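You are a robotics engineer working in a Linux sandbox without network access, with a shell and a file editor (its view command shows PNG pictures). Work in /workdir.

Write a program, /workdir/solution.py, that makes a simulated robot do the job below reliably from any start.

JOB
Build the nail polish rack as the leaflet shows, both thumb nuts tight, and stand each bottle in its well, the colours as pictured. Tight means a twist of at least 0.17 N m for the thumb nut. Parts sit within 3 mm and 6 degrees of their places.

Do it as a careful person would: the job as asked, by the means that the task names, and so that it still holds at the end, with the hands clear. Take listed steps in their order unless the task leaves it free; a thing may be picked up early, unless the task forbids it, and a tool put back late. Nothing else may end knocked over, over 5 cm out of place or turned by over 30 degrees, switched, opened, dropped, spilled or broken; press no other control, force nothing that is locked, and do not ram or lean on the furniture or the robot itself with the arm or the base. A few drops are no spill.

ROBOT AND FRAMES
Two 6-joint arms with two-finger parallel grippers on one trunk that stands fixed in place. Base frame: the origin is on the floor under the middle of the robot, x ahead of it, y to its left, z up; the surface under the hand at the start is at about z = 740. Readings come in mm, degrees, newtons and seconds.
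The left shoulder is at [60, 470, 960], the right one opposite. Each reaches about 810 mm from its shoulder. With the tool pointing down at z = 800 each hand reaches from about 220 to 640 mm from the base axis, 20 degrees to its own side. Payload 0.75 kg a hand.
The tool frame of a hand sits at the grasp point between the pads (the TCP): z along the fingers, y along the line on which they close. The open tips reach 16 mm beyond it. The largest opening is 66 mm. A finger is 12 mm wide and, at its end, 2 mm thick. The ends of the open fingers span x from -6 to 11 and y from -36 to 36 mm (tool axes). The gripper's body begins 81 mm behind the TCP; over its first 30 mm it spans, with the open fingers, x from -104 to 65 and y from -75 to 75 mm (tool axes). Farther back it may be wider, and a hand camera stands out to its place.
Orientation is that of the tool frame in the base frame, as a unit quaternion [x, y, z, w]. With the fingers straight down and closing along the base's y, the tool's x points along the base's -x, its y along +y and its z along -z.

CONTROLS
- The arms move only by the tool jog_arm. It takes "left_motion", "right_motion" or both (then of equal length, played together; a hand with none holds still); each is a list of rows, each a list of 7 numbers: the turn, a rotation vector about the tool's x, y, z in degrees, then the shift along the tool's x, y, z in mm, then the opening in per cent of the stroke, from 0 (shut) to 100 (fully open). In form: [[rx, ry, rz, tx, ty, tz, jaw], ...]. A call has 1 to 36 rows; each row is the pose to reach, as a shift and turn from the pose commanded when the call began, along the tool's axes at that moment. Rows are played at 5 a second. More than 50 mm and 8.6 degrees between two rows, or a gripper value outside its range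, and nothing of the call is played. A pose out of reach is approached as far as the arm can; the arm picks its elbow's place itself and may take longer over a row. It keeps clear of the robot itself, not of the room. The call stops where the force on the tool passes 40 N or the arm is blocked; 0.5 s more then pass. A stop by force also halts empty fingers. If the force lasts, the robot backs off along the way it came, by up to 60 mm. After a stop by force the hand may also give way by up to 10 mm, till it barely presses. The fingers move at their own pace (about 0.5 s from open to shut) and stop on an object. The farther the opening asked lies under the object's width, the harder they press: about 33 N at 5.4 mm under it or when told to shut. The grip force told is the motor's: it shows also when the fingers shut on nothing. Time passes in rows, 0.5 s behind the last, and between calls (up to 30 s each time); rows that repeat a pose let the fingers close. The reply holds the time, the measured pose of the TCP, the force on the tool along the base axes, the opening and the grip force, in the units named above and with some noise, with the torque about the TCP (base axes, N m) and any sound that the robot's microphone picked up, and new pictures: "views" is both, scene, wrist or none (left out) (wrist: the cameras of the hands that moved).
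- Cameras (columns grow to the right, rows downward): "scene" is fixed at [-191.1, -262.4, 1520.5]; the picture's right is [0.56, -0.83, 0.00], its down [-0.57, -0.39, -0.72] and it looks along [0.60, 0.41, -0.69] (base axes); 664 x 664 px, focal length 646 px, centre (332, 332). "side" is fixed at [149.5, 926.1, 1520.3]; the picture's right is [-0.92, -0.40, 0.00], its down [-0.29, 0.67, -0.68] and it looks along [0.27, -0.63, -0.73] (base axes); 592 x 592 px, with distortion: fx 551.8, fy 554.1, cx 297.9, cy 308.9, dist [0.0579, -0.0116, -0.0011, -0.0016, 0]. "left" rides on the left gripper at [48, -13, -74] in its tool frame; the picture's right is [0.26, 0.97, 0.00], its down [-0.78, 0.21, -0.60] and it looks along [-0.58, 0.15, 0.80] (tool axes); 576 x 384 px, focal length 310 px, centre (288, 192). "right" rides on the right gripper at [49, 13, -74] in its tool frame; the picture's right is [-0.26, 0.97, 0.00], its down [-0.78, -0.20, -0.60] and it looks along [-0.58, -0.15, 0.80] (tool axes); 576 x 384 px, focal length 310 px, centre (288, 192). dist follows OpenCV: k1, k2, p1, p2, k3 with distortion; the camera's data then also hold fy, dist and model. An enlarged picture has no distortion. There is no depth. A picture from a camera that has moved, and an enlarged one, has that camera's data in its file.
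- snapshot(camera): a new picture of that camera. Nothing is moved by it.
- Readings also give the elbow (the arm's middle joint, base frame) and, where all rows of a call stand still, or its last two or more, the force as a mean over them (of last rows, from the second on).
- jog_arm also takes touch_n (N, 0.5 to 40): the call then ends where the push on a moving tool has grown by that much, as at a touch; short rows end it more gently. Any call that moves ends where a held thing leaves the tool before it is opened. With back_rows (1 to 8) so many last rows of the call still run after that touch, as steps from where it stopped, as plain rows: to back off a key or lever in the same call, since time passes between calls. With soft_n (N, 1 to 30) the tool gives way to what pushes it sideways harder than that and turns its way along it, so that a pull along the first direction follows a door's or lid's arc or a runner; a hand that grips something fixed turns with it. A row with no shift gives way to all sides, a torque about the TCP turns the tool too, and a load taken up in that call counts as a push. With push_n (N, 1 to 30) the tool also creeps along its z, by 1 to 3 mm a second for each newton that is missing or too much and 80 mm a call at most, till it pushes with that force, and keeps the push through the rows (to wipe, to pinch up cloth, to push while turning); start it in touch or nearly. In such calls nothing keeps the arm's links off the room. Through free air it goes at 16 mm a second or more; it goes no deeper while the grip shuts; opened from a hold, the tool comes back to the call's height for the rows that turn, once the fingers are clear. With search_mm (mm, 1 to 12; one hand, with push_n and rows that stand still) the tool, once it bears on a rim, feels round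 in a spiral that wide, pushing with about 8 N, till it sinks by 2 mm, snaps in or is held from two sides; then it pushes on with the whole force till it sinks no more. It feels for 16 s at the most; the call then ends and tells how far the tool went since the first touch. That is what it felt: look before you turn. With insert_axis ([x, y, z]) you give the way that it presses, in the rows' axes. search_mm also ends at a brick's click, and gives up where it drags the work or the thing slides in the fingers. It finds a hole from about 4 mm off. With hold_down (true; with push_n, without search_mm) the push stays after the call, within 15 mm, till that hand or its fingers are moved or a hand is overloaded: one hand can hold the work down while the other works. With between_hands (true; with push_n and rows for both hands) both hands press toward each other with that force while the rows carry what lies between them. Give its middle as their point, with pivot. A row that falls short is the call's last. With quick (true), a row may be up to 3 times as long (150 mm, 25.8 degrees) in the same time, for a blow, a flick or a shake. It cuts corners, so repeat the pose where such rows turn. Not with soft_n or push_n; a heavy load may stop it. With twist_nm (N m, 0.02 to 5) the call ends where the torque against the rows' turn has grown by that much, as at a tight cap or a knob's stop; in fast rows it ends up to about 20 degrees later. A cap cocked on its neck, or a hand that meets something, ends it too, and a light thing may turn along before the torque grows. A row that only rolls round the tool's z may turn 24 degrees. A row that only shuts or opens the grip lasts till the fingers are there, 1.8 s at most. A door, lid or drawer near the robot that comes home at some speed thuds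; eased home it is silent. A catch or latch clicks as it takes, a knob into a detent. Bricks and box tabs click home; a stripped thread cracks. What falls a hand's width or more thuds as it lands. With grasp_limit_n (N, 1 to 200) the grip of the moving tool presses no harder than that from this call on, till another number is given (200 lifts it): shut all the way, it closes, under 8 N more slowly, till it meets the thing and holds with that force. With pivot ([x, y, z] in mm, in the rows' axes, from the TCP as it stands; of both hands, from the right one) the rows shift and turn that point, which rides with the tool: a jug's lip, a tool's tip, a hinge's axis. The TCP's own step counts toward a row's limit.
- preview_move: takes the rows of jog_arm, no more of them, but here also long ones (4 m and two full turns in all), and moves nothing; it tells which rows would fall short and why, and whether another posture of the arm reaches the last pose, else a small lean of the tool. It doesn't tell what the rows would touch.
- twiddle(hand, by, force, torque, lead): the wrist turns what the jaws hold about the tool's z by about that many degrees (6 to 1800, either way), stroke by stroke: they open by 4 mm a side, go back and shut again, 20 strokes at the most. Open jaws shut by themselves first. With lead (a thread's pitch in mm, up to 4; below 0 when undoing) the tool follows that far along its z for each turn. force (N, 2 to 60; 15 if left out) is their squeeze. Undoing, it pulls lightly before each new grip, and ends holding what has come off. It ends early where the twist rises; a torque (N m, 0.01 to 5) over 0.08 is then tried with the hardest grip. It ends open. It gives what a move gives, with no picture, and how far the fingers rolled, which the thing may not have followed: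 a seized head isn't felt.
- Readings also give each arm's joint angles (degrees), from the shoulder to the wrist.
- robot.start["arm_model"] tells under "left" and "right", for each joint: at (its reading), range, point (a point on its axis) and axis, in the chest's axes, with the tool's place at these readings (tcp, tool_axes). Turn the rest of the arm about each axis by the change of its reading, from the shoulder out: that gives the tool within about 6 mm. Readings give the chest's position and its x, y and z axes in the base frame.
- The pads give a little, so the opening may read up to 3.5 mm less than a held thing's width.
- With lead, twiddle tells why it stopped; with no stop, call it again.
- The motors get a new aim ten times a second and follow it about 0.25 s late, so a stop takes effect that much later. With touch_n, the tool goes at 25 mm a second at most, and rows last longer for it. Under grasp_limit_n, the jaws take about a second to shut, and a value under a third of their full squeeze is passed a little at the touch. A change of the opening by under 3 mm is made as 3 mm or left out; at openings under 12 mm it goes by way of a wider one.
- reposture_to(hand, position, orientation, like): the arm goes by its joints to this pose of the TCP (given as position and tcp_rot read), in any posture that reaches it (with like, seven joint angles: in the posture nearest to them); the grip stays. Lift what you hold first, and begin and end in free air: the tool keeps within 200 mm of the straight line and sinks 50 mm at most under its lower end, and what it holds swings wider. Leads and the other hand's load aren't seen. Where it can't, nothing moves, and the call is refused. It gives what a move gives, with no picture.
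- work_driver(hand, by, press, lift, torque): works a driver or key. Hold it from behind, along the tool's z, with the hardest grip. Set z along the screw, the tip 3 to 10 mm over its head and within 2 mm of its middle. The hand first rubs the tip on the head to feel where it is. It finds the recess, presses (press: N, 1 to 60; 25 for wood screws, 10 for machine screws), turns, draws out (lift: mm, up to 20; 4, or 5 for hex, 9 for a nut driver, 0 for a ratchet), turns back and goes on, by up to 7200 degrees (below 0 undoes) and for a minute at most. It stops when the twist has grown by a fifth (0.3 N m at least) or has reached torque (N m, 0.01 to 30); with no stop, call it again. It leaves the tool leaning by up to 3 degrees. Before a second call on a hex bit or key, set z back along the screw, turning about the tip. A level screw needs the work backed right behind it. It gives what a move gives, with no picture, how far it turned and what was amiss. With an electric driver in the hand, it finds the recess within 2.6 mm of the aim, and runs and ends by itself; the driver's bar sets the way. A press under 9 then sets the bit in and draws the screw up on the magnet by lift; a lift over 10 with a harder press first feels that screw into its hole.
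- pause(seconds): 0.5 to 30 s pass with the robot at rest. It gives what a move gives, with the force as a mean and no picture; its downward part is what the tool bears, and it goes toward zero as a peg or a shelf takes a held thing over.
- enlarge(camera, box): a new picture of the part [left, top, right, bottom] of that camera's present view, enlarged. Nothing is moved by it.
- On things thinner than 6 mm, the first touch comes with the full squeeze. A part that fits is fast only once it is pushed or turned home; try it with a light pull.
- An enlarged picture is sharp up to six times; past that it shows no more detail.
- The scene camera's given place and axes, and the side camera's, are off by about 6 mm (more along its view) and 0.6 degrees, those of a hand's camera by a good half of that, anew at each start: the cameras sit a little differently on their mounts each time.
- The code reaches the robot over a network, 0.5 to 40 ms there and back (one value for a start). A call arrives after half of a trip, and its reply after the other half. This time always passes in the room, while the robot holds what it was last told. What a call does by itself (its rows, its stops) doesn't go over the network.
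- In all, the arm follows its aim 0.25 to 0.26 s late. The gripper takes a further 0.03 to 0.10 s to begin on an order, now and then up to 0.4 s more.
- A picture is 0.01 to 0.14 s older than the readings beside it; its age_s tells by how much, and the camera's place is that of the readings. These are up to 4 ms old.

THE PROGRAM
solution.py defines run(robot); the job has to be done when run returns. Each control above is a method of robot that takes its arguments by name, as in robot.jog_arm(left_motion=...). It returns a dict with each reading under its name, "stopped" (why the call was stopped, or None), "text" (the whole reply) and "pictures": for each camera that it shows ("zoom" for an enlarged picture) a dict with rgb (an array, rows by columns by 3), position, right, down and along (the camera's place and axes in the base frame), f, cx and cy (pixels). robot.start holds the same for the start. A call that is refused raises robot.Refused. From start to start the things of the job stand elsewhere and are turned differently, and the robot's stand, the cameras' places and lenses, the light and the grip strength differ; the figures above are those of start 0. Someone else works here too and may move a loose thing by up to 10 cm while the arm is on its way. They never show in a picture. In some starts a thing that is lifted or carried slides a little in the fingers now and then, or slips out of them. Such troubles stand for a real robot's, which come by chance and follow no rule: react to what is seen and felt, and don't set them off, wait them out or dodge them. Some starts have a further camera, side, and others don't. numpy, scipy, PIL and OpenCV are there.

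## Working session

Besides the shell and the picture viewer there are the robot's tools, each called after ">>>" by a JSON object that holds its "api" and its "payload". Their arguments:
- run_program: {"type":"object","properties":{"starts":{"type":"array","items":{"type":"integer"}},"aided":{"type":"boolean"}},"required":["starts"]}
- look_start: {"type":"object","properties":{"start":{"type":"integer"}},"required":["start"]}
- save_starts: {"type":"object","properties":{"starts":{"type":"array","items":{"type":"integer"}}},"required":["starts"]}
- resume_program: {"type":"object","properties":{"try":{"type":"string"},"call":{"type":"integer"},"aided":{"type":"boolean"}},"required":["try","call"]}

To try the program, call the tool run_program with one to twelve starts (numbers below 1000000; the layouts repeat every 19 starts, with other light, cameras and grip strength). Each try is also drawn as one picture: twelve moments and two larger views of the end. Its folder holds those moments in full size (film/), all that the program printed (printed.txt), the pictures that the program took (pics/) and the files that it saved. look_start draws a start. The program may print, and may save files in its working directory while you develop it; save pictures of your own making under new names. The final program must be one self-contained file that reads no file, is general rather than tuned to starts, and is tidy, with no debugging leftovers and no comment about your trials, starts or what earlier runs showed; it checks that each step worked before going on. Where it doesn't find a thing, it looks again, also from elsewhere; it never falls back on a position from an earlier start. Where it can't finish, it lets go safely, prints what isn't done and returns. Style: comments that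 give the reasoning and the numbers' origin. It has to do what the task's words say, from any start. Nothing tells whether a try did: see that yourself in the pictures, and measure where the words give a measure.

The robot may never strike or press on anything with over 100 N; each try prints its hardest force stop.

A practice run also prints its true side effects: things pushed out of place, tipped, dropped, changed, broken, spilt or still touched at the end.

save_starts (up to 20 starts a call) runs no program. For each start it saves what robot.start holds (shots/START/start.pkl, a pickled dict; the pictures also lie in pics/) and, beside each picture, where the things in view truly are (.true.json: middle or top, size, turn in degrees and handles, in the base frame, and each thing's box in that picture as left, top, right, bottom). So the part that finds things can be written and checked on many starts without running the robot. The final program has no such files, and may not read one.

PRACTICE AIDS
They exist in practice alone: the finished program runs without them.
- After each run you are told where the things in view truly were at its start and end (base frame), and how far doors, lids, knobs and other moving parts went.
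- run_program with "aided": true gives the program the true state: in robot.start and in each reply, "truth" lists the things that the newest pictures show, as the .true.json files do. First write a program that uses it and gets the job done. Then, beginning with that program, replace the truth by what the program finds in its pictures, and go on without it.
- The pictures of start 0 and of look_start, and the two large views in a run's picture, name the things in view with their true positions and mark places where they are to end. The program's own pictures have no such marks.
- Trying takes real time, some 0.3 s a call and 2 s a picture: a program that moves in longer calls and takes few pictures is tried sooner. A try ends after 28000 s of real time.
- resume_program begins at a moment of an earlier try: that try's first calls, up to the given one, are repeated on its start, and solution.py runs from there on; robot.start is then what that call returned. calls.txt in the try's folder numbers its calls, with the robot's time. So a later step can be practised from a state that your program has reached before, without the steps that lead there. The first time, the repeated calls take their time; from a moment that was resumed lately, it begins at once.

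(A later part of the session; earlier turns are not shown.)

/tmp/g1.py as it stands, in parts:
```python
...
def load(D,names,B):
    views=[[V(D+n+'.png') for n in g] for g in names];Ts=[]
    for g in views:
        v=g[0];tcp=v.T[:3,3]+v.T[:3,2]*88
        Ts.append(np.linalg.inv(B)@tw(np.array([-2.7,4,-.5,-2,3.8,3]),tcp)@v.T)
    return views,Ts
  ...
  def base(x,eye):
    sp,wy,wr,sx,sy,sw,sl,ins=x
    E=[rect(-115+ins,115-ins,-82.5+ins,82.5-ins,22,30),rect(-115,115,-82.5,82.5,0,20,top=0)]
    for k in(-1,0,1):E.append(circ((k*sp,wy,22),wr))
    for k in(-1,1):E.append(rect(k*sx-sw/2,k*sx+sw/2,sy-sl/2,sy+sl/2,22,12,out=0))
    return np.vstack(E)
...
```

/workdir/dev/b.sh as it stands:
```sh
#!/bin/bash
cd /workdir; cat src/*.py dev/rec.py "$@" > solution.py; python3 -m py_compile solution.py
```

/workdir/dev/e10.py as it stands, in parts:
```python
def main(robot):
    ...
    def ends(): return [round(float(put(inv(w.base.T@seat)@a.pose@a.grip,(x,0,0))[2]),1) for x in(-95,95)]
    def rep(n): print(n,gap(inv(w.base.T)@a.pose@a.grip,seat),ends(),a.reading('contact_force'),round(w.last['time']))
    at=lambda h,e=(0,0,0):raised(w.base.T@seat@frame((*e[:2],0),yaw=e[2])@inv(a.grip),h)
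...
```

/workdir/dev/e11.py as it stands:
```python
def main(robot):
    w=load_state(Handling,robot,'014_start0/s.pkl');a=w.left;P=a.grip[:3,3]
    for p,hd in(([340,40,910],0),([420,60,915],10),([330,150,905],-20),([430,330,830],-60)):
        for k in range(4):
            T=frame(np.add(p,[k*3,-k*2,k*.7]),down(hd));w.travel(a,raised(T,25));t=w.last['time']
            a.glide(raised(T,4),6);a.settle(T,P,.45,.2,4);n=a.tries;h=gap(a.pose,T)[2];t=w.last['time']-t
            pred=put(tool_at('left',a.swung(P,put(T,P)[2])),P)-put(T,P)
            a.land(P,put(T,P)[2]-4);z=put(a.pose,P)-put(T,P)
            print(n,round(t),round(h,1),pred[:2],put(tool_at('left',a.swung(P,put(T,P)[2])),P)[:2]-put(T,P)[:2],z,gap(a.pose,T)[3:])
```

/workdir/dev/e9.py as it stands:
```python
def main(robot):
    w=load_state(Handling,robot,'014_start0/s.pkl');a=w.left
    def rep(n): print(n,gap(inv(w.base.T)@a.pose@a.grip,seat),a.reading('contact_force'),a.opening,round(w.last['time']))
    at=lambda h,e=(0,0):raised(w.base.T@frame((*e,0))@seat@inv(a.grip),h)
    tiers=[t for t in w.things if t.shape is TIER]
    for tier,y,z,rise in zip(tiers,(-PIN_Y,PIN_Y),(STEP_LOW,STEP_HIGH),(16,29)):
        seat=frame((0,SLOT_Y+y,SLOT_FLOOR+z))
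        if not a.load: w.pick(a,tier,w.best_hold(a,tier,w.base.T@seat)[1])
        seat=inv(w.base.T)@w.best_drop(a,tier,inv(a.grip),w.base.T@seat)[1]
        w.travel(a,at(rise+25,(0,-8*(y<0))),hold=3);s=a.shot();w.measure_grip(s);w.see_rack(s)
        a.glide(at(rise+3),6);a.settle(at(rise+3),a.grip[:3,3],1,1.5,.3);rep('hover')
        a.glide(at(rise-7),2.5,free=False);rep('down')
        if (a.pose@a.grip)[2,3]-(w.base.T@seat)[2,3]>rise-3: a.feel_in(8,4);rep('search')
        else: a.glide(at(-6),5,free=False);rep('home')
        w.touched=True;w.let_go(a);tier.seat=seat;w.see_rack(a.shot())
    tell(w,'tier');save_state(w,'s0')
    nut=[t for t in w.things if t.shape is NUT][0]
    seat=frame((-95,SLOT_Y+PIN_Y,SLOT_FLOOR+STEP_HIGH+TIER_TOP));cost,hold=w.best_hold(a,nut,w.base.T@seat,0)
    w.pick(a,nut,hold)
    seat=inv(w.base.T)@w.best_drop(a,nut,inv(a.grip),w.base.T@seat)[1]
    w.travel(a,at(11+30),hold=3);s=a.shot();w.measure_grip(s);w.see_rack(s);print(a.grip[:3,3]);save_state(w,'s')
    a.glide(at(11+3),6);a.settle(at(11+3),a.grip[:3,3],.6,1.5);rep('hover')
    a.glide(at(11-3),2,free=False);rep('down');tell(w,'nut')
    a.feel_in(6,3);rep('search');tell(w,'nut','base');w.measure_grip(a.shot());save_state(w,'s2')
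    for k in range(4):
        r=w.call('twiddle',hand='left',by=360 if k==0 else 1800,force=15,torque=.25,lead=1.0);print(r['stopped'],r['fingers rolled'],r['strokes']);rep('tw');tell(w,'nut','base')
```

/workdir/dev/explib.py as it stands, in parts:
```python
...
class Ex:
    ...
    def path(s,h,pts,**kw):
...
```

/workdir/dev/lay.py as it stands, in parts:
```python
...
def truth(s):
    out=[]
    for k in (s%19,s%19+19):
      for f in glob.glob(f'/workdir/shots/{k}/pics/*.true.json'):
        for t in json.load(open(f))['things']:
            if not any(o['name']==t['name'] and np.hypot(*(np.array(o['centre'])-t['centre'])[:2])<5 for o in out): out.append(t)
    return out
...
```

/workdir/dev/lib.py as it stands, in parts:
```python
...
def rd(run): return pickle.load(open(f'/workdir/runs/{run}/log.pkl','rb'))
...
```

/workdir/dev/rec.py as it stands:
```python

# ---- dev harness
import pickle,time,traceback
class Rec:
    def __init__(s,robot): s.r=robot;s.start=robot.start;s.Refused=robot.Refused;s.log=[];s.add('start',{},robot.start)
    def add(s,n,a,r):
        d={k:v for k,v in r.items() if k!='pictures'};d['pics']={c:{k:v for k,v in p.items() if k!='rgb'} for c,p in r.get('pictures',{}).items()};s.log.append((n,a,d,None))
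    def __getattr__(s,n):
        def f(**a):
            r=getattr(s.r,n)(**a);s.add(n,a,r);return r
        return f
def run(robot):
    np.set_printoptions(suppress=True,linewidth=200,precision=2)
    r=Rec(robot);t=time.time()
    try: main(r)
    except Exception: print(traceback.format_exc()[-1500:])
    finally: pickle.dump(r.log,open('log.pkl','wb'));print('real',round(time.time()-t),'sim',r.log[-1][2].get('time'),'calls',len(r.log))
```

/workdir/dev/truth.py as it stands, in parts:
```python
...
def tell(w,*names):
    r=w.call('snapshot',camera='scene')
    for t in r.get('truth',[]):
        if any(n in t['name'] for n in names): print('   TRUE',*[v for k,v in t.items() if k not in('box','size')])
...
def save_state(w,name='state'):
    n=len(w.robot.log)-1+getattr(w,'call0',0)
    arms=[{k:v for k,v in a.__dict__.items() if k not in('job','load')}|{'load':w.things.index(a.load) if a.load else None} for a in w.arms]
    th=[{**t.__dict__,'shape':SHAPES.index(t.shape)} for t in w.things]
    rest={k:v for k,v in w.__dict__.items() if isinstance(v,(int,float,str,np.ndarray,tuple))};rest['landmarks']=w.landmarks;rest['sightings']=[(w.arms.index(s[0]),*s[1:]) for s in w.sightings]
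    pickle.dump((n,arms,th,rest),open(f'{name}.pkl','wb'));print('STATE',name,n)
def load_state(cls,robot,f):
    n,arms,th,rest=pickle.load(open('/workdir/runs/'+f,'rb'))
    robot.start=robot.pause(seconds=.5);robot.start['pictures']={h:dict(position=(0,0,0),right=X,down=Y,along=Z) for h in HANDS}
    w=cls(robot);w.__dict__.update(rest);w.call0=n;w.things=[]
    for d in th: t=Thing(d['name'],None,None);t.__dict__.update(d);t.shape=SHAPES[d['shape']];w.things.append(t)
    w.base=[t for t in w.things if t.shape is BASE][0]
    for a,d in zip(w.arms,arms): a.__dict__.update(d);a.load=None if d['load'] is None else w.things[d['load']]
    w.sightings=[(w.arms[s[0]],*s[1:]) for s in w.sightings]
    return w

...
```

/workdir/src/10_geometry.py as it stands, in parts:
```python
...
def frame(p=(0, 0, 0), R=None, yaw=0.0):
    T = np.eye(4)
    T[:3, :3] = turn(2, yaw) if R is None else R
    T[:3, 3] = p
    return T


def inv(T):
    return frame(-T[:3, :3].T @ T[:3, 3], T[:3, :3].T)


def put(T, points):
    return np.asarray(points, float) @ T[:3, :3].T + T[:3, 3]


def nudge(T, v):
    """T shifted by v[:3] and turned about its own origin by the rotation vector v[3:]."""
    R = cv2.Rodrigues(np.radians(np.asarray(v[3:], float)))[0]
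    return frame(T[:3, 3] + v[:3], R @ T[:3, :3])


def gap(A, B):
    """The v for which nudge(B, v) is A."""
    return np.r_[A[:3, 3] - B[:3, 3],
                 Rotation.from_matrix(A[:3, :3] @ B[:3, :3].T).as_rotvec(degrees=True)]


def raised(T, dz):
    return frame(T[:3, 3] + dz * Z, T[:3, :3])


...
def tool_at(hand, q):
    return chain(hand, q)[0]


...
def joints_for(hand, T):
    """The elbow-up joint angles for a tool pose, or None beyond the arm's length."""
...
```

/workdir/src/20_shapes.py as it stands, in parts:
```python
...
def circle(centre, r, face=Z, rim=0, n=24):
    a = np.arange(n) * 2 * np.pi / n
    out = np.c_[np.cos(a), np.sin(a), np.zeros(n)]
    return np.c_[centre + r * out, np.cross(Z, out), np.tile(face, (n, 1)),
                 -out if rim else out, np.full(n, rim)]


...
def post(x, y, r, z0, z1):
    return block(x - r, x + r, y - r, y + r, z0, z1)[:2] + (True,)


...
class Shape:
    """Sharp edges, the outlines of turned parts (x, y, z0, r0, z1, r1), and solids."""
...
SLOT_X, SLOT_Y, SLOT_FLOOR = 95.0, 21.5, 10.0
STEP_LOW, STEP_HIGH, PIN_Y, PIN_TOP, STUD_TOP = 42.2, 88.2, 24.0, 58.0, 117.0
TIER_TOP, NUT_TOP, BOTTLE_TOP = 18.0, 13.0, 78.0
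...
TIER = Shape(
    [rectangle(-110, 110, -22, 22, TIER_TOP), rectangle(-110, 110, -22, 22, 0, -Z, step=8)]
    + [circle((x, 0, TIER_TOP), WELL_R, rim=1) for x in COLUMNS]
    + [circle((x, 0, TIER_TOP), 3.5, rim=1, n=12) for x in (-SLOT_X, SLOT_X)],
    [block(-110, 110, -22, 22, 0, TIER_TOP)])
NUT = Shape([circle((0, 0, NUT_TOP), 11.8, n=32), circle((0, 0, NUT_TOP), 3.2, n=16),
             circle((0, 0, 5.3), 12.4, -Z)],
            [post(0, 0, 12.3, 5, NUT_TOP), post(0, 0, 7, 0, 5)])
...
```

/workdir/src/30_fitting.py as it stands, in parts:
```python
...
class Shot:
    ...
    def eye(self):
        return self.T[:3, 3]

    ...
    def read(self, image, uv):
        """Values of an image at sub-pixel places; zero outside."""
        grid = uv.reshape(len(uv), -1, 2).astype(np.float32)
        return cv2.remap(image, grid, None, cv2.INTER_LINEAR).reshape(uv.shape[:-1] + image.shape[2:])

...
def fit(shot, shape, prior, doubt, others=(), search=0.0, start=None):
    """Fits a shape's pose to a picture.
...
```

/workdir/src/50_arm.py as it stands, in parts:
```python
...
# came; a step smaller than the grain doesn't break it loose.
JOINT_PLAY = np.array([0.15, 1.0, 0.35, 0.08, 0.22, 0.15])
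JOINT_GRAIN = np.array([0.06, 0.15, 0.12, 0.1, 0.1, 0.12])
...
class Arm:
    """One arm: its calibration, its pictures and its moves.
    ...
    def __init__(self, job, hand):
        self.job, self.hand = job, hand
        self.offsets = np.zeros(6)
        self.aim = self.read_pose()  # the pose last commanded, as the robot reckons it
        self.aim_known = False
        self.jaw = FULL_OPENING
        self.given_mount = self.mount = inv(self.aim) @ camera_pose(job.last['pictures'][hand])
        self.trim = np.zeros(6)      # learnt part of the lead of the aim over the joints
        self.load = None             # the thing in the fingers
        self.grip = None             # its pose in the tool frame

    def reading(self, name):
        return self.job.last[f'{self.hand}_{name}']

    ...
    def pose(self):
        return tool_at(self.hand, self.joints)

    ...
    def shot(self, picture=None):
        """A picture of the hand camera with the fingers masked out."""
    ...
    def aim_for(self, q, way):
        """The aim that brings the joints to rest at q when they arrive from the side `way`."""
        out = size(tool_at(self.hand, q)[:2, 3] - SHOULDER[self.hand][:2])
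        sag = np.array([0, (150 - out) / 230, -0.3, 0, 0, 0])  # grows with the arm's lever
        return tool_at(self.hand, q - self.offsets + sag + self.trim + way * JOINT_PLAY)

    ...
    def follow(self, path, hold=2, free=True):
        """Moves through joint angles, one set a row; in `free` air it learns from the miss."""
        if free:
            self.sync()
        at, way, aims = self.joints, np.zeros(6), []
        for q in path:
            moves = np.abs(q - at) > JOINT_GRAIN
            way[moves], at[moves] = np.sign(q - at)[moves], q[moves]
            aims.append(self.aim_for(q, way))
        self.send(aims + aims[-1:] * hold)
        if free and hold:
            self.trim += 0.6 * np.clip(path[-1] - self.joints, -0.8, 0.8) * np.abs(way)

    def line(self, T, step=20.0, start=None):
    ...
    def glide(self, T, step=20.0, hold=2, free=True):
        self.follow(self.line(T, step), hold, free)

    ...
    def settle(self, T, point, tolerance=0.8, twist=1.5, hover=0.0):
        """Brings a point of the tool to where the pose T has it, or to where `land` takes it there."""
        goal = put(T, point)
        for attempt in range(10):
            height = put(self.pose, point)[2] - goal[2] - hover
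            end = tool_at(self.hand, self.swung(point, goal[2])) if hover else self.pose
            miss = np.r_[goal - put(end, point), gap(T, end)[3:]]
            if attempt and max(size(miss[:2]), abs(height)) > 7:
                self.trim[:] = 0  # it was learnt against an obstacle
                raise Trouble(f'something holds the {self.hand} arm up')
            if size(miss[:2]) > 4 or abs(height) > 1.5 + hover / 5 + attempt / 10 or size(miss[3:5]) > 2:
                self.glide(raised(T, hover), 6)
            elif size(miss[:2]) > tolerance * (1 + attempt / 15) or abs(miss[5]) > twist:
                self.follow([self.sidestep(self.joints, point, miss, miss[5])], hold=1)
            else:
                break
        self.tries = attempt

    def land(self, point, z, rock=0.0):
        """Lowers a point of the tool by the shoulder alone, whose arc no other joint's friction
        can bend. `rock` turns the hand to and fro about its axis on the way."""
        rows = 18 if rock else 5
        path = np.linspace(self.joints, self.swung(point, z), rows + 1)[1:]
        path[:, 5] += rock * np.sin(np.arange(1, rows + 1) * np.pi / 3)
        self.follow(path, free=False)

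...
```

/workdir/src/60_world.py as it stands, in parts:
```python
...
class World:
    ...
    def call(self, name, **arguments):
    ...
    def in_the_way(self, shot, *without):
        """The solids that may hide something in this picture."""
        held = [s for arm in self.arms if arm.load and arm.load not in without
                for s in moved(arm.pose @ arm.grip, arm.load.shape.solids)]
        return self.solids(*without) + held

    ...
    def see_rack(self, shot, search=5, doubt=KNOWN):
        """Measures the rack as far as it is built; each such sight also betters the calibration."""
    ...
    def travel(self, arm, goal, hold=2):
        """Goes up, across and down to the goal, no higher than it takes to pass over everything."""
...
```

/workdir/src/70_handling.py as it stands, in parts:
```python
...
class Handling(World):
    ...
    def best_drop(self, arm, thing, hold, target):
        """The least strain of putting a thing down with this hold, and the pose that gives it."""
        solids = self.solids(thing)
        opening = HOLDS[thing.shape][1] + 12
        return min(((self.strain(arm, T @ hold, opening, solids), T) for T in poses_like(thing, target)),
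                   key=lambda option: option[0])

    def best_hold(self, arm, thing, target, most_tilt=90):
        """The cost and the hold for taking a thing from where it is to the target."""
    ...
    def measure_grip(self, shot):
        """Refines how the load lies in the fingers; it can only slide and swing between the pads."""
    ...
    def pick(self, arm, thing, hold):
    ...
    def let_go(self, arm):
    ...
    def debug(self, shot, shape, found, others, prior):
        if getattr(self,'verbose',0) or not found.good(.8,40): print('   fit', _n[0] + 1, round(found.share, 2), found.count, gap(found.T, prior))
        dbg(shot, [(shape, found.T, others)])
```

>>> {"api": "resume_program", "payload": {"try": "014_start0", "call": 117, "aided": false}}

```text
start 0: the program ran to its end; ended at 407 s after 106 calls; force stops 0; side effects: rack shelf0 is still touched; picture: runs/018_start0/film.png
truly, at the start (base frame, mm): rack base middle [346.0, 21.0, 751.0], turned 7.0 degrees; stepped rack side middle [362.0, 339.0, 804.0], turned -107.0 degrees; rack tier middle [432.0, 644.0, 749.0], turned 16.0 degrees; stepped rack side middle [342.0, 276.0, 804.0], turned -107.0 degrees; rack tier middle [461.0, 505.0, 749.0], turned -166.0 degrees; red nail polish middle [475.0, -173.0, 779.0], turned -106.0 degrees; pink nail polish middle [378.0, -121.0, 779.0], turned 0.0 degrees; white nail polish middle [237.0, 217.0, 779.0], turned 38.0 degrees; orange nail polish middle [336.0, -194.0, 779.0], turned 9.0 degrees; yellow nail polish middle [431.0, -241.0, 779.0], turned 22.0 degrees; green nail polish middle [595.0, -163.0, 779.0], turned 95.0 degrees; blue nail polish middle [458.0, -118.0, 779.0], turned 22.0 degrees; purple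 nail polish middle [538.0, -57.0, 779.0], turned 121.0 degrees; black nail polish middle [587.0, 47.0, 779.0], turned -43.0 degrees; thumb nut middle [398.0, 158.0, 746.0], turned 147.0 degrees; thumb nut middle [350.0, 159.0, 746.0], turned 74.0 degrees
truly, at the end (base frame, mm): rack base middle [346.0, 21.0, 751.0], turned 7.0 degrees; stepped rack side middle [438.0, 53.0, 808.0], turned 6.0 degrees; rack tier middle [442.0, 329.0, 818.0], turned -60.0 degrees; stepped rack side middle [249.0, 31.0, 808.0], turned 6.0 degrees; rack tier middle [461.0, 505.0, 749.0], turned -166.0 degrees; red nail polish middle [475.0, -173.0, 779.0], turned -106.0 degrees; pink nail polish middle [378.0, -121.0, 779.0], turned 0.0 degrees; white nail polish middle [237.0, 217.0, 779.0], turned 38.0 degrees; orange nail polish middle [336.0, -194.0, 779.0], turned 9.0 degrees; yellow nail polish middle [431.0, -241.0, 779.0], turned 22.0 degrees; green nail polish middle [595.0, -163.0, 779.0], turned 95.0 degrees; blue nail polish middle [458.0, -118.0, 779.0], turned 22.0 degrees; purple nail polish middle [538.0, -57.0, 779.0], turned 121.0 degrees; black nail polish middle [587.0, 47.0, 779.0], turned -43.0 degrees; thumb nut middle [398.0, 158.0, 746.0], turned 147.0 degrees; thumb nut middle [350.0, 159.0, 746.0], turned 74.0 degrees
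1 3 5.1 [0.22 0.42] [0.3 0.1] [-0.11  0.72 -5.35] [ 0.79  0.49 -0.03]
1 3 5.2 [-0.26  0.21] [0.31 0.58] [-0.05  1.13 -4.86] [ 0.59  0.68 -0.14]
4 5 5.0 [0.51 0.1 ] [-0.26  1.33] [-0.54  1.77 -3.87] [0.46 0.41 0.21]
6 8 2.2 [ 0.29 -0.21] [ 0.27 -0.04] [ 0.21  0.06 -0.94] [0.03 0.08 0.09]
8 10 2.6 [-0.46 -0.32] [-0.49 -0.33] [-0.84  0.07 -4.45] [ 0.49  0.4  -0.08]
4 6 5.6 [ 0.11 -0.46] [ 0.03 -0.33] [-0.28  0.02 -3.95] [ 0.53  0.3  -0.09]
3 5 4.6 [ 0.53 -0.07] [ 0.56 -0.02] [ 0.27  0.31 -3.75] [0.35 0.38 0.03]
6 8 3.8 [0.16 0.14] [ 1.05 -0.61] [ 0.65 -0.16 -5.15] [ 0.42  0.34 -0.08]
0 2 2.5 [-0.21  0.34] [ 0.3 -0. ] [-0.12  0.49 -3.56] [ 0.6   0.35 -0.12]
0 2 5.1 [0.17 0.26] [0.04 0.37] [-0.27  0.75 -2.78] [ 0.83  0.66 -0.01]
7 8 5.2 [-0.13 -0.18] [ 0.79 -0.9 ] [ 0.07 -0.06 -6.2 ] [ 0.18  0.86 -0.05]
4 6 3.7 [0.35 0.22] [0.64 0.19] [ 0.14  0.77 -4.42] [ 0.82  0.56 -0.16]
1 3 3.7 [-0.11  0.42] [0.87 0.37] [-1.05  1.09 -5.35] [ 0.47  0.98 -0.16]
4 6 3.1 [-0.48 -0.13] [-0.22  0.2 ] [-1.52  0.69 -3.68] [ 0.19  0.72 -0.2 ]
7 8 3.8 [0.35 0.24] [0.54 0.44] [-0.64  0.89 -3.4 ] [ 0.33  0.42 -0.08]
1 3 4.8 [0.34 0.2 ] [0.28 0.16] [-0.91  0.62 -3.48] [ 0.21  0.57 -0.01]
real 236 sim 407.1 calls 107
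```

```bash
cd /workdir; cat > /tmp/a.py <<'E'
exec(open('/workdir/dev/lib.py').read())
L=rd('018_start0');st=pickle.load(open('/workdir/runs/014_start0/s.pkl','rb'))[1][0]
arm=Arm.__new__(Arm);arm.hand='left';arm.offsets=np.zeros(6);aim=st['aim'];pq=pa=None;k=0
for n,a,d,_ in L:
    if 'left_position' not in d: continue
    arm.job=type('J',(),{'last':d});q=arm.joints;m=a.get('left_motion')
    if m: aim=aim@nudge(np.eye(4),np.r_[m[-1][3:6],m[-1][:3]])
    qa=joints_for('left',aim)
    if pq is not None and m and k<62: print(len(m),'aim',qa-pa,'got',q-pq,'lead',qa-q);k+=1
    pq,pa=q,qa
E
python3 /tmp/a.py
```

```text
9 aim [ -2.25 -12.42   3.25   0.13   7.38  -8.36] got [ -1.89 -10.12   3.27  -0.06   7.29  -8.09] lead [-0.26 -2.63 -0.31  0.07  0.04 -0.35]
5 aim [-0.04  2.65  2.58  0.08 -3.41  0.16] got [-0.06  0.53  2.04  0.09 -2.89 -0.04] lead [-0.23 -0.51  0.22  0.06 -0.48 -0.16]
3 aim [ 0.15 -0.99  0.29 -0.06 -0.29 -0.  ] got [-0.01 -0.01  0.32 -0.04 -0.37  0.  ] lead [-0.07 -1.48  0.19  0.04 -0.39 -0.16]
7 aim [-0.02  1.99 -0.42 -0.07  0.26 -0.05] got [-0.01  1.11  0.1   0.05 -0.19  0.  ] lead [-0.08 -0.6  -0.32 -0.08  0.06 -0.21]
6 aim [-0.29 -3.06 -4.28  0.07  3.83 -0.11] got [-0.12 -0.91 -4.03 -0.1   3.88 -0.28] lead [-0.25 -2.76 -0.58  0.1   0.01 -0.04]
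6 aim [ 0.14  2.64  3.41  0.08 -3.27  0.15] got [-0.06  0.37  2.73  0.01 -3.07  0.01] lead [-0.06 -0.49  0.1   0.16 -0.19  0.1 ]
2 aim [-0.02 -1.07 -0.34  0.11 -0.19  0.07] got [-0.05  0.03 -0.01  0.36 -0.12 -0.11] lead [-0.02 -1.6  -0.23 -0.08 -0.26  0.27]
7 aim [-0.07  2.06 -0.01 -0.    0.26 -0.24] got [-0.08  1.07  0.08  0.   -0.09 -0.09] lead [-0.02 -0.6  -0.32 -0.09  0.09  0.11]
6 aim [-0.07 -0.9  -4.56 -0.32  4.04  0.26] got [-0.07 -0.39 -4.6   0.02  4.4   0.08] lead [-0.01 -1.11 -0.28 -0.43 -0.27  0.29]
5 aim [ 0.15  0.41  3.66 -0.16 -3.53 -0.08] got [-0.04  0.02  2.98 -0.49 -3.44  0.11] lead [ 0.18 -0.72  0.4  -0.09 -0.36  0.1 ]
2 aim [ 0.03 -1.07 -0.39  0.4  -0.09 -0.06] got [ 0.03 -0.01  0.01  0.29  0.02  0.1 ] lead [ 0.18 -1.78 -0.01  0.01 -0.47 -0.06]
2 aim [-0.13 -0.01  0.01 -0.03 -0.11 -0.17] got [ 0.   -0.01 -0.01  0.    0.    0.  ] lead [ 0.04 -1.78  0.02 -0.02 -0.58 -0.22]
2 aim [ 0.   -0.01 -0.01 -0.01 -0.09 -0.1 ] got [-0.01 -0.01  0.18  0.02 -0.63 -0.38] lead [ 0.05 -1.78 -0.17 -0.05 -0.03  0.06]
2 aim [-0.04 -0.01  0.18  0.17  0.54  0.37] got [ 0.01  0.01  0.07 -0.01  0.16  0.39] lead [ 0.   -1.81 -0.06  0.14  0.34  0.05]
7 aim [ 0.    2.01  0.07 -0.14 -0.27 -0.06] got [-0.01  0.66  0.56  0.01 -0.22  0.  ] lead [ 0.02 -0.46 -0.55 -0.01  0.3  -0.01]
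6 aim [-0.07 -0.75 -4.8  -0.08  4.35 -0.4 ] got [-0.   -0.77 -4.48 -0.02  4.83 -0.49] lead [-0.05 -0.44 -0.87 -0.07 -0.18  0.08]
6 aim [ 0.    0.9   3.23  0.   -3.55  0.45] got [-0.02  1.11  2.08  0.   -3.35  0.3 ] lead [-0.03 -0.64  0.28 -0.07 -0.39  0.23]
2 aim [ 0.01 -0.98 -0.44 -0.11  0.21 -0.16] got [-0.04 -0.03  0.31 -0.01 -0.28 -0.01] lead [ 0.03 -1.59 -0.48 -0.18  0.1   0.08]
2 aim [-0.02 -0.03  0.31  0.07 -0.55 -0.03] got [-0.01 -0.01  0.04 -0.   -0.04 -0.  ] lead [ 0.01 -1.61 -0.21 -0.1  -0.42  0.05]
2 aim [-0.   -0.01  0.04  0.01 -0.12 -0.01] got [ 0.    0.01  0.19 -0.   -0.61  0.  ] lead [ 0.01 -1.63 -0.36 -0.09  0.08  0.04]
2 aim [ 0.    0.01  0.19 -0.    0.5   0.  ] got [-0.01 -0.03  0.3   0.02  0.15 -0.01] lead [ 0.02 -1.59 -0.46 -0.12  0.43  0.05]
3 aim [ 0.01 -0.03 -0.67 -0.02  0.52  0.01] got [-0.01 -0.02 -0.17 -0.01  0.77 -0.01] lead [ 0.04 -1.59 -0.96 -0.12  0.18  0.07]
2 aim [-0.03 -0.03  0.53  0.07 -1.17 -0.04] got [-0.   -0.   -0.04 -0.01 -0.87  0.  ] lead [ 0.02 -1.62 -0.39 -0.05 -0.13  0.02]
7 aim [-0.01  1.67 -0.04 -0.01  0.2   0.08] got [-0.01  0.31  0.06 -0.   -0.02 -0.  ] lead [ 0.02 -0.25 -0.49 -0.06  0.09  0.1 ]
8 aim [ -7.86   4.74 -15.16  -0.05   9.8    2.36] got [ -7.92   4.87 -14.9    0.02   9.6    2.01] lead [ 0.08 -0.39 -0.75 -0.13  0.29  0.46]
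7 aim [ 0.43  0.45  4.26 -0.   -4.24  0.12] got [ 0.19  0.46  3.89  0.02 -4.12  0.41] lead [ 0.31 -0.4  -0.38 -0.14  0.18  0.17]
2 aim [-0.15 -1.05 -0.22  0.03 -0.01 -0.43] got [ 0.06  0.03 -0.01 -0.13  0.14 -0.01] lead [ 0.1  -1.48 -0.59  0.02  0.03 -0.25]
2 aim [ 0.05  0.03 -0.01 -0.13 -0.21 -0.06] got [ 0.01 -0.01 -0.01 -0.03 -0.01  0.01] lead [ 0.14 -1.45 -0.6  -0.09 -0.16 -0.31]
2 aim [ 0.01 -0.01 -0.01 -0.03 -0.12 -0.07] got [ 0.   -0.02 -0.08  0.02 -0.02 -0.  ] lead [ 0.15 -1.44 -0.53 -0.14 -0.26 -0.38]
2 aim [-0.   -0.02 -0.08  0.   -0.04 -0.08] got [ 0.   -0.   -0.53 -0.18  0.21 -0.21] lead [ 0.15 -1.45 -0.07  0.05 -0.51 -0.25]
3 aim [-0.05  0.12  0.13  0.2   0.36  0.13] got [ 0.03 -0.    0.4   0.08 -0.2  -0.31] lead [ 0.07 -1.33 -0.35  0.17  0.05  0.19]
2 aim [ 0.05 -0.13 -0.31 -0.11 -0.21  0.2 ] got [-0.02 -0.01 -0.66  0.12  0.33  0.03] lead [ 0.14 -1.45  0.   -0.06 -0.49  0.36]
3 aim [-0.2   0.13  0.26  0.12 -0.01  0.16] got [ 0.    0.03 -0.03  0.    0.    0.32] lead [-0.06 -1.36  0.29  0.06 -0.5   0.2 ]
3 aim [-0.04  0.    0.36 -0.   -0.07 -0.16] got [-0.   -0.03  1.1   0.01 -0.7  -0.03] lead [-0.1  -1.33 -0.45  0.05  0.12  0.07]
7 aim [ 0.18  1.57 -0.15 -0.02 -0.01 -0.01] got [ 0.01  0.84 -0.19 -0.01  0.18  0.  ] lead [ 0.07 -0.6  -0.41  0.04 -0.07  0.06]
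6 aim [-0.31  0.27 -6.55  0.02  5.21 -0.09] got [-0.25  0.32 -6.4   0.19  5.37 -0.2 ] lead [ 0.   -0.66 -0.56 -0.13 -0.23  0.17]
6 aim [ 0.35 -0.96  4.66 -0.08 -3.96  0.  ] got [ 0.15  0.04  3.58 -0.2  -3.59  0.08] lead [ 0.2  -1.65  0.52 -0.01 -0.61  0.09]
2 aim [-0.15  0.07 -0.56 -0.02  0.34  0.05] got [ 0.    0.    0.02  0.1  -0.05 -0.  ] lead [ 0.05 -1.59 -0.07 -0.12 -0.21  0.14]
2 aim [-0.01  0.    0.02 -0.05 -0.02 -0.01] got [-0.   -0.01  0.01 -0.01 -0.1  -0.  ] lead [ 0.04 -1.58 -0.06 -0.16 -0.13  0.13]
2 aim [-0.   -0.01  0.01 -0.08 -0.01 -0.  ] got [ 0.   -0.01  0.07  0.   -0.03  0.  ] lead [ 0.04 -1.57 -0.12 -0.24 -0.12  0.13]
2 aim [ 0.   -0.01  0.07 -0.08 -0.07  0.  ] got [-0.    0.01  0.01 -0.16 -0.09  0.  ] lead [ 0.04 -1.59 -0.06 -0.15 -0.09  0.12]
7 aim [ 0.04  2.01  0.01  0.07 -0.12 -0.06] got [ 0.    0.73  0.49 -0.01 -0.42  0.01] lead [ 0.08 -0.31 -0.54 -0.08  0.2   0.05]
6 aim [-0.32 -0.05 -5.97  0.2   4.63 -0.07] got [-0.02  0.02 -5.47  0.11  4.82 -0.02] lead [-0.22 -0.38 -1.03  0.01  0.01  0.01]
6 aim [-0.09  0.16  4.27 -0.07 -3.72 -0.  ] got [-0.19  0.17  3.47 -0.01 -3.6  -0.06] lead [-0.11 -0.38 -0.23 -0.05 -0.1   0.06]
2 aim [ 0.15 -1.04 -0.29  0.06 -0.22 -0.02] got [-0.01 -0.   -0.59  0.09  0.19 -0.01] lead [ 0.05 -1.41  0.07 -0.08 -0.51  0.04]
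3 aim [ 0.02  0.09  0.19 -0.06  0.03  0.02] got [ 0.02 -0.    0.47 -0.12 -0.52 -0.02] lead [ 0.05 -1.32 -0.21 -0.02  0.03  0.09]
2 aim [-0.01 -0.09 -0.34  0.04  0.53 -0.02] got [-0.   -0.    0.02  0.06  0.12 -0.  ] lead [ 0.04 -1.42 -0.56 -0.04  0.44  0.08]
7 aim [-0.02  1.89  0.02 -0.03 -0.27 -0.02] got [-0.03  0.81  0.11  0.05 -0.09 -0.  ] lead [ 0.04 -0.33 -0.65 -0.12  0.27  0.07]
6 aim [-0.06  0.42 -6.83 -0.    5.68 -0.06] got [-0.03  0.43 -6.38  0.07  5.8  -0.16] lead [ 0.02 -0.34 -1.1  -0.2   0.15  0.17]
6 aim [ 0.   -1.06  4.79 -0.08 -4.69  0.  ] got [ 0.01  0.07  3.01 -0.16 -3.87 -0.  ] lead [ 0.01 -1.47  0.68 -0.12 -0.68  0.17]
3 aim [-0.   -0.    0.48  0.1  -0.29 -0.  ] got [-0.03  0.03  0.93  0.01 -0.68 -0.  ] lead [ 0.03 -1.5   0.23 -0.02 -0.29  0.17]
2 aim [-0.01  0.12 -0.38  0.03  0.51 -0.01] got [0.   0.   0.02 0.   0.01 0.  ] lead [ 0.02 -1.38 -0.16  0.01  0.21  0.16]
2 aim [ 0.    0.    0.02 -0.    0.07  0.  ] got [ 0.03 -0.02  0.45  0.03 -0.13  0.01] lead [-0.01 -1.36 -0.6  -0.02  0.41  0.14]
3 aim [ 0.01 -0.12 -0.3  -0.03  0.22  0.01] got [-0.02 -0.01 -0.2   0.    0.48 -0.01] lead [ 0.02 -1.48 -0.69 -0.05  0.15  0.17]
2 aim [-0.01  0.1   0.43  0.02 -0.82 -0.01] got [-0.01 -0.   -0.33 -0.01  0.01 -0.01] lead [ 0.02 -1.38  0.07 -0.02 -0.68  0.16]
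2 aim [-0.   -0.   -0.33  0.01  0.02 -0.  ] got [-0.01  0.01 -0.02  0.01 -0.15 -0.  ] lead [ 0.03 -1.38 -0.25 -0.02 -0.51  0.16]
7 aim [-0.01  1.81 -0.02 -0.03  0.23 -0.09] got [-0.01  0.85  0.13 -0.03 -0.41  0.01] lead [ 0.02 -0.42 -0.39 -0.02  0.13  0.06]
10 aim [  1.59 -32.54  49.74  -0.   -19.24 -28.62] got [  1.49 -30.42  49.09  -0.11 -18.78 -28.23] lead [ 0.12 -2.54  0.25  0.08 -0.34 -0.34]
5 aim [-0.18  3.02  2.2   0.08 -3.48 -0.15] got [ 0.01  0.97  2.19  0.   -3.38 -0.29] lead [-0.07 -0.49  0.27  0.16 -0.43 -0.2 ]
7 aim [ 0.06  0.99 -0.38 -0.13  0.23  0.13] got [-0.02  0.7   0.2   0.   -0.42 -0.  ] lead [ 0.01 -0.2  -0.31  0.02  0.22 -0.06]
6 aim [-0.34 -2.07 -3.36  0.21  3.75 -0.1 ] got [-0.18 -1.97 -2.49  0.09  3.77 -0.1 ] lead [-0.15 -0.3  -1.18  0.15  0.2  -0.06]
6 aim [ 0.16  1.52  2.38 -0.05 -3.19 -0.  ] got [-0.01  1.61  1.09  0.   -2.69 -0.02] lead [ 0.02 -0.4   0.11  0.1  -0.31 -0.04]
```

```bash
cd /workdir; python3 - <<'E'
s=open('src/50_arm.py').read()
s=s.replace("JOINT_PLAY = np.array([0.15, 1.0, 0.35, 0.08, 0.22, 0.15])","JOINT_PLAY = np.array([0.15, 1.05, 0.5, 0.12, 0.3, 0.18])")
s=s.replace("""        self.trim = np.zeros(6)      # learnt part of the lead of the aim over the joints
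""","""        self.play = np.tile(JOINT_PLAY, (2, 1))  # as learnt lately: for moves down and up
""")
s=s.replace("""        sag = np.array([0, (150 - out) / 230, -0.3, 0, 0, 0])  # grows with the arm's lever
        return tool_at(self.hand, q - self.offsets + sag + self.trim + way * JOINT_PLAY)""","""        sag = np.array([0, (150 - out) / 230, -0.4, 0, 0, 0])  # grows with the arm's lever
        return tool_at(self.hand, q - self.offsets + sag + way * np.where(way < 0, *self.play))""")
s=s.replace("""            self.trim += 0.6 * np.clip(path[-1] - self.joints, -0.8, 0.8) * np.abs(way)
""","""            short = way * (path[-1] - self.joints)
            self.play += np.array([way < 0, way > 0]) * np.clip(0.8 * short, -0.3, 0.3)
            self.play = np.clip(self.play, 0.5 * JOINT_PLAY - 0.15, 1.5 * JOINT_PLAY + 0.2)
""")
s=s.replace("""                self.trim[:] = 0  # it was learnt against an obstacle
""","")
open('src/50_arm.py','w').write(s)
s=open('dev/truth.py').read()
s=s.replace("a.__dict__.update(d);a.load","a.__dict__.update({k:v for k,v in d.items() if k!='trim'});a.load")
open('dev/truth.py','w').write(s)
E
dev/b.sh dev/truth.py dev/e11.py
```

```text
(no output)
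```

>>> {"api": "resume_program", "payload": {"try": "014_start0", "call": 117, "aided": false}}

```text
start 0: the program ran to its end; ended at 382 s after 80 calls; force stops 0; side effects: rack shelf0 is still touched; picture: runs/019_start0/film.png
truly, at the start (base frame, mm): rack base middle [346.0, 21.0, 751.0], turned 7.0 degrees; stepped rack side middle [362.0, 339.0, 804.0], turned -107.0 degrees; rack tier middle [432.0, 644.0, 749.0], turned 16.0 degrees; stepped rack side middle [342.0, 276.0, 804.0], turned -107.0 degrees; rack tier middle [461.0, 505.0, 749.0], turned -166.0 degrees; red nail polish middle [475.0, -173.0, 779.0], turned -106.0 degrees; pink nail polish middle [378.0, -121.0, 779.0], turned 0.0 degrees; white nail polish middle [237.0, 217.0, 779.0], turned 38.0 degrees; orange nail polish middle [336.0, -194.0, 779.0], turned 9.0 degrees; yellow nail polish middle [431.0, -241.0, 779.0], turned 22.0 degrees; green nail polish middle [595.0, -163.0, 779.0], turned 95.0 degrees; blue nail polish middle [458.0, -118.0, 779.0], turned 22.0 degrees; purple nail polish middle [538.0, -57.0, 779.0], turned 121.0 degrees; black nail polish middle [587.0, 47.0, 779.0], turned -43.0 degrees; thumb nut middle [398.0, 158.0, 746.0], turned 147.0 degrees; thumb nut middle [350.0, 159.0, 746.0], turned 74.0 degrees
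truly, at the end (base frame, mm): rack base middle [346.0, 21.0, 751.0], turned 7.0 degrees; stepped rack side middle [438.0, 53.0, 808.0], turned 6.0 degrees; rack tier middle [442.0, 328.0, 818.0], turned -60.0 degrees; stepped rack side middle [249.0, 31.0, 808.0], turned 6.0 degrees; rack tier middle [461.0, 505.0, 749.0], turned -166.0 degrees; red nail polish middle [475.0, -173.0, 779.0], turned -106.0 degrees; pink nail polish middle [378.0, -121.0, 779.0], turned 0.0 degrees; white nail polish middle [237.0, 217.0, 779.0], turned 38.0 degrees; orange nail polish middle [336.0, -194.0, 779.0], turned 9.0 degrees; yellow nail polish middle [431.0, -241.0, 779.0], turned 22.0 degrees; green nail polish middle [595.0, -163.0, 779.0], turned 95.0 degrees; blue nail polish middle [458.0, -118.0, 779.0], turned 22.0 degrees; purple nail polish middle [538.0, -57.0, 779.0], turned 121.0 degrees; black nail polish middle [587.0, 47.0, 779.0], turned -43.0 degrees; thumb nut middle [398.0, 158.0, 746.0], turned 147.0 degrees; thumb nut middle [350.0, 159.0, 746.0], turned 74.0 degrees
3 5 5.7 [-0.42 -0.07] [-0.2   0.05] [-0.57  0.6  -4.77] [0.64 0.75 0.13]
1 3 4.1 [0.31 0.09] [0.47 0.04] [ 0.08  0.64 -5.17] [0.88 0.4  0.06]
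1 3 3.3 [-0.08  0.12] [ 0.31 -0.06] [-0.05  0.49 -4.86] [ 0.06  0.66 -0.08]
1 3 4.6 [0.04 0.33] [-0.12  0.68] [-0.45  1.17 -4.46] [ 0.66  0.55 -0.1 ]
1 3 4.5 [0.03 0.06] [-0.25  0.31] [-0.57  0.67 -3.96] [0.81 0.88 0.15]
8 10 5.5 [ 0.25 -0.06] [ 0.63 -0.41] [ 0.37 -0.11 -3.31] [0.26 0.45 0.1 ]
0 2 4.0 [-0.22  0.  ] [ 0.31 -0.56] [ 0.02 -0.24 -3.69] [0.31 0.36 0.03]
1 3 3.9 [ 0.3  -0.23] [ 0.25 -0.3 ] [-0.17  0.18 -5.44] [ 0.32  0.73 -0.07]
3 5 4.6 [ 0.05 -0.52] [ 0.41 -1.19] [-0.46 -0.15 -7.34] [1.12 0.76 0.14]
2 4 3.0 [-0.26  0.18] [ 0.2  -0.38] [-0.2   0.08 -3.46] [0.76 0.97 0.03]
1 3 4.6 [0.38 0.06] [0.24 0.54] [-0.48  1.39 -6.22] [ 0.85  0.95 -0.14]
1 3 4.0 [0.27 0.29] [0.64 0.29] [ 0.39  0.58 -2.25] [ 0.64  0.63 -0.01]
1 3 2.7 [-0.29 -0.02] [0.16 0.  ] [-0.8   0.37 -2.71] [ 0.1   0.39 -0.18]
4 6 6.4 [0.14 0.27] [ 0.67 -0.29] [-0.76  0.26 -4.05] [ 0.2   0.46 -0.29]
2 4 3.7 [-0.04 -0.43] [-0.09 -0.5 ] [-2.05  0.25 -5.58] [ 0.12  1.01 -0.2 ]
1 3 4.7 [-0.   -0.28] [ 0.25 -0.83] [-1.14 -0.3  -4.05] [ 0.02  0.73 -0.13]
real 156 sim 382.3 calls 81
```

```bash
cd /workdir; cat > dev/e12.py <<'E'
STUD=Shape([circle((0,0,STUD_TOP),2.25,n=12)],[post(0,0,3,STEP_HIGH,STUD_TOP-.8)],[(0,0,STEP_HIGH+TIER_TOP+1,3,STUD_TOP-1,3)])
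def main(robot):
    w=load_state(Handling,robot,'014_start0/s.pkl');a=w.left
    def ends(): return [round(float(put(inv(w.base.T@seat)@a.pose@a.grip,(x,0,0))[2]),1) for x in(-95,95)]
    def rep(n): print(n,gap(inv(w.base.T)@a.pose@a.grip,seat),ends(),a.reading('contact_force'),a.opening,round(w.last['time']))
    at=lambda h,e=(0,0):raised(w.base.T@frame((*e,0))@seat@inv(a.grip),h)
    tiers=[t for t in w.things if t.shape is TIER]
    for tier,y,z,rise in zip(tiers,(-PIN_Y,PIN_Y),(STEP_LOW,STEP_HIGH),(15.5,28.5)):
        seat=frame((0,SLOT_Y+y,SLOT_FLOOR+z))
        if not a.load: w.pick(a,tier,w.best_hold(a,tier,w.base.T@seat)[1])
        seat=inv(w.base.T)@w.best_drop(a,tier,inv(a.grip),w.base.T@seat)[1]
        for k in range(4):
            w.travel(a,at(rise+25,(0,-8*(y<0))),hold=3);s=a.shot();w.measure_grip(s);w.see_rack(s);P=a.grip[:3,3]
            a.glide(at(rise+4),6);a.settle(at(rise),P,.5,.2,4);rep('hover');w.touched=True
            a.land(P,put(at(rise-6.5),P)[2],1.2);w.measure_grip(a.shot());rep('land')
            if max(ends())<rise-2.5: break
            a.glide(raised(a.pose,rise+8-min(ends())),4,free=False)
        a.glide(at(-5),4,free=False);rep('home')
        w.let_go(a);tier.seat=seat;w.see_rack(a.shot())
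    tell(w,'tier');save_state(w,'s0');w.verbose=1
    nut=[t for t in w.things if t.shape is NUT][0]
    seat=frame((-95,SLOT_Y+PIN_Y,SLOT_FLOOR+STEP_HIGH+TIER_TOP));cost,hold=w.best_hold(a,nut,w.base.T@seat,0)
    w.pick(a,nut,hold)
    seat=inv(w.base.T)@w.best_drop(a,nut,inv(a.grip),w.base.T@seat)[1]
    w.travel(a,at(11+30),hold=3);s=a.shot();w.measure_grip(s);w.see_rack(s);print(a.grip[:3,3]);P=a.grip[:3,3]
    T=raised(w.base.T@seat,-STEP_HIGH-TIER_TOP);f=fit(s,STUD,T,(1.5,1.5,.3,.1,.1,.1),w.in_the_way(s,*w.built));w.debug(s,STUD,f,(),T);save_state(w,'s')
    a.glide(at(11+4),6);a.settle(at(11),P,.4,3,4);rep('hover')
    a.land(P,put(at(11-6),P)[2]);rep('land');tell(w,'nut');w.measure_grip(a.shot());save_state(w,'s2')
    for k in range(4):
        r=w.call('twiddle',hand='left',by=360 if k==0 else 1800,force=15,torque=.25,lead=1.0);print(r['stopped'],r['fingers rolled'],r['strokes']);rep('tw');tell(w,'nut','base')
E
dev/b.sh dev/truth.py dev/e12.py
```

```text
(no output)
```

>>> {"api": "resume_program", "payload": {"try": "014_start0", "call": 117, "aided": true}}

```text
start 0: the program ran to its end; ended at 547 s after 60 calls; force stops 0; side effects: rack nut0 is still touched; picture: runs/020_start0/film.png
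truly, at the start (base frame, mm): rack base middle [346.0, 21.0, 751.0], turned 7.0 degrees; stepped rack side middle [362.0, 339.0, 804.0], turned -107.0 degrees; rack tier middle [432.0, 644.0, 749.0], turned 16.0 degrees; stepped rack side middle [342.0, 276.0, 804.0], turned -107.0 degrees; rack tier middle [461.0, 505.0, 749.0], turned -166.0 degrees; red nail polish middle [475.0, -173.0, 779.0], turned -106.0 degrees; pink nail polish middle [378.0, -121.0, 779.0], turned 0.0 degrees; white nail polish middle [237.0, 217.0, 779.0], turned 38.0 degrees; orange nail polish middle [336.0, -194.0, 779.0], turned 9.0 degrees; yellow nail polish middle [431.0, -241.0, 779.0], turned 22.0 degrees; green nail polish middle [595.0, -163.0, 779.0], turned 95.0 degrees; blue nail polish middle [458.0, -118.0, 779.0], turned 22.0 degrees; purple nail polish middle [538.0, -57.0, 779.0], turned 121.0 degrees; black nail polish middle [587.0, 47.0, 779.0], turned -43.0 degrees; thumb nut middle [398.0, 158.0, 746.0], turned 147.0 degrees; thumb nut middle [350.0, 159.0, 746.0], turned 74.0 degrees
truly, at the end (base frame, mm): rack base middle [346.0, 21.0, 751.0], turned 6.0 degrees; stepped rack side middle [439.0, 53.0, 808.0], turned 6.0 degrees; rack tier middle [347.0, 19.0, 801.0], turned 6.0 degrees; stepped rack side middle [250.0, 32.0, 808.0], turned 6.0 degrees; rack tier middle [341.0, 66.0, 847.0], turned -174.0 degrees; red nail polish middle [475.0, -173.0, 779.0], turned -106.0 degrees; pink nail polish middle [378.0, -121.0, 779.0], turned 0.0 degrees; white nail polish middle [237.0, 217.0, 779.0], turned 38.0 degrees; orange nail polish middle [336.0, -194.0, 779.0], turned 9.0 degrees; yellow nail polish middle [431.0, -241.0, 779.0], turned 22.0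 degrees; green nail polish middle [595.0, -163.0, 779.0], turned 95.0 degrees; blue nail polish middle [458.0, -118.0, 779.0], turned 22.0 degrees; purple nail polish middle [538.0, -57.0, 779.0], turned 121.0 degrees; black nail polish middle [587.0, 47.0, 779.0], turned -43.0 degrees; thumb nut middle [247.0, 56.0, 862.0], turned -64.0 degrees; thumb nut middle [350.0, 159.0, 746.0], turned 74.0 degrees
[0.2, 1.9, -1.0] 43.6 268
land [-0.42  1.62  6.9   1.13  0.32 -0.03] [7.4, 6.4] [-3.3, 4.4, -0.4] 43.6 273
home [ 1.33 -0.88 -0.51  0.03 -0.11 -0.06] [-0.7, -0.3] [-2.3, 3.3, 12.3] 43.6 274
opening 43.6 [ 0.95 -0.92 -1.06 -0.27 -0.66  0.27]
hover [-0.17 -0.38 30.97 -0.59 -0.15  0.08] [31.2, 30.7] [1.0, -1.6, -0.7] 43.6 301
land [-0.58  1.09 20.22  0.46 -0.04 -0.17] [20.3, 20.1] [0.2, 0.2, 0.5] 43.6 305
home [ 1.02  0.03 -0.64  0.19 -0.07  0.01] [-0.5, -0.8] [-1.4, 0.5, 15.0] 43.6 308
   TRUE rack tier [347.0, 18.0, 801.0] 6.0 0 [792.0, 810.0]
   TRUE rack tier [341.0, 65.0, 847.0] -174.0 0 [838.0, 856.0]
STATE s0 151
   fit 10 0.97 56 [-5.14 -3.27  0.09  0.    0.    0.  ]
opening 23.8 [-0.06  0.59 -0.52  0.07  0.12 -0.03]
   fit 11 0.86 42 [ 0.19 -0.05 -0.49  0.13  0.77 -0.  ]
   fit 12 0.79 263 [-1.32  0.24 -0.31  0.09  0.   -0.22]
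[-0.4  -0.03 19.53]
   fit 13 0.88 14 [-1.13  0.6  -0.01 -0.   -0.01 -0.  ]
STATE s 160
hover [ 0.58 -0.84 14.09  0.5   0.14 -0.01] [14.8, 13.3] [0.1, -4.5, -0.4] 23.8 342
land [0.58 0.54 6.11 1.39 0.39 0.01] [8.2, 4.0] [-1.6, 3.5, 1.0] 23.8 344
   TRUE thumb nut [247.0, 55.0, 869.0] -39.0 0 [862.0, 875.0]
   TRUE thumb nut [350.0, 159.0, 746.0] 74.0 0 [740.0, 753.0]
   fit 14 0.94 46 [ 0.31  0.02 -0.3   0.09  0.08 -0.  ]
STATE s2 169
None 360.0 4
tw [0.19 0.15 8.93 1.85 0.6  1.24] [11.8, 6.1] [0.3, -0.2, 0.3] 58.3 380
   TRUE rack base [346.0, 21.0, 751.0] 6.0 0 [740.0, 762.0]
   TRUE thumb nut [247.0, 55.0, 867.0] -36.0 0 [861.0, 874.0]
   TRUE thumb nut [350.0, 159.0, 746.0] 74.0 0 [740.0, 753.0]
None 1050.0 7
tw [   0.88    0.29    9.13    0.26    0.72 -145.5 ] [9.0, 9.3] [-1.9, 3.6, -0.5] 38.5 445
   TRUE rack base [346.0, 21.0, 751.0] 6.0 0 [740.0, 762.0]
   TRUE thumb nut [247.0, 56.0, 865.0] 11.0 0 [858.0, 871.0]
   TRUE thumb nut [350.0, 159.0, 746.0] 74.0 0 [740.0, 753.0]
the twist at the wrist rose to the torque asked for 842.0 7
tw [ -0.13   1.76   7.24   2.1    1.19 -71.86] [10.7, 3.7] [-1.4, 3.1, -0.9] 57.2 524
   TRUE rack base [346.0, 21.0, 751.0] 6.0 0 [740.0, 762.0]
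   TRUE thumb nut [247.0, 55.0, 862.0] -64.0 0 [856.0, 869.0]
   TRUE thumb nut [350.0, 159.0, 746.0] 74.0 0 [740.0, 753.0]
the grip shut on nothing 29.0 1
tw [  0.79   0.05   9.9    2.18   0.55 -46.55] [13.5, 6.3] [-0.4, -1.6, 0.6] 0.0 547
   TRUE rack base [346.0, 21.0, 751.0] 6.0 0 [740.0, 762.0]
   TRUE thumb nut [247.0, 56.0, 862.0] -64.0 0 [856.0, 869.0]
   TRUE thumb nut [350.0, 159.0, 746.0] 74.0 0 [740.0, 753.0]
real 463 sim None calls 61
```

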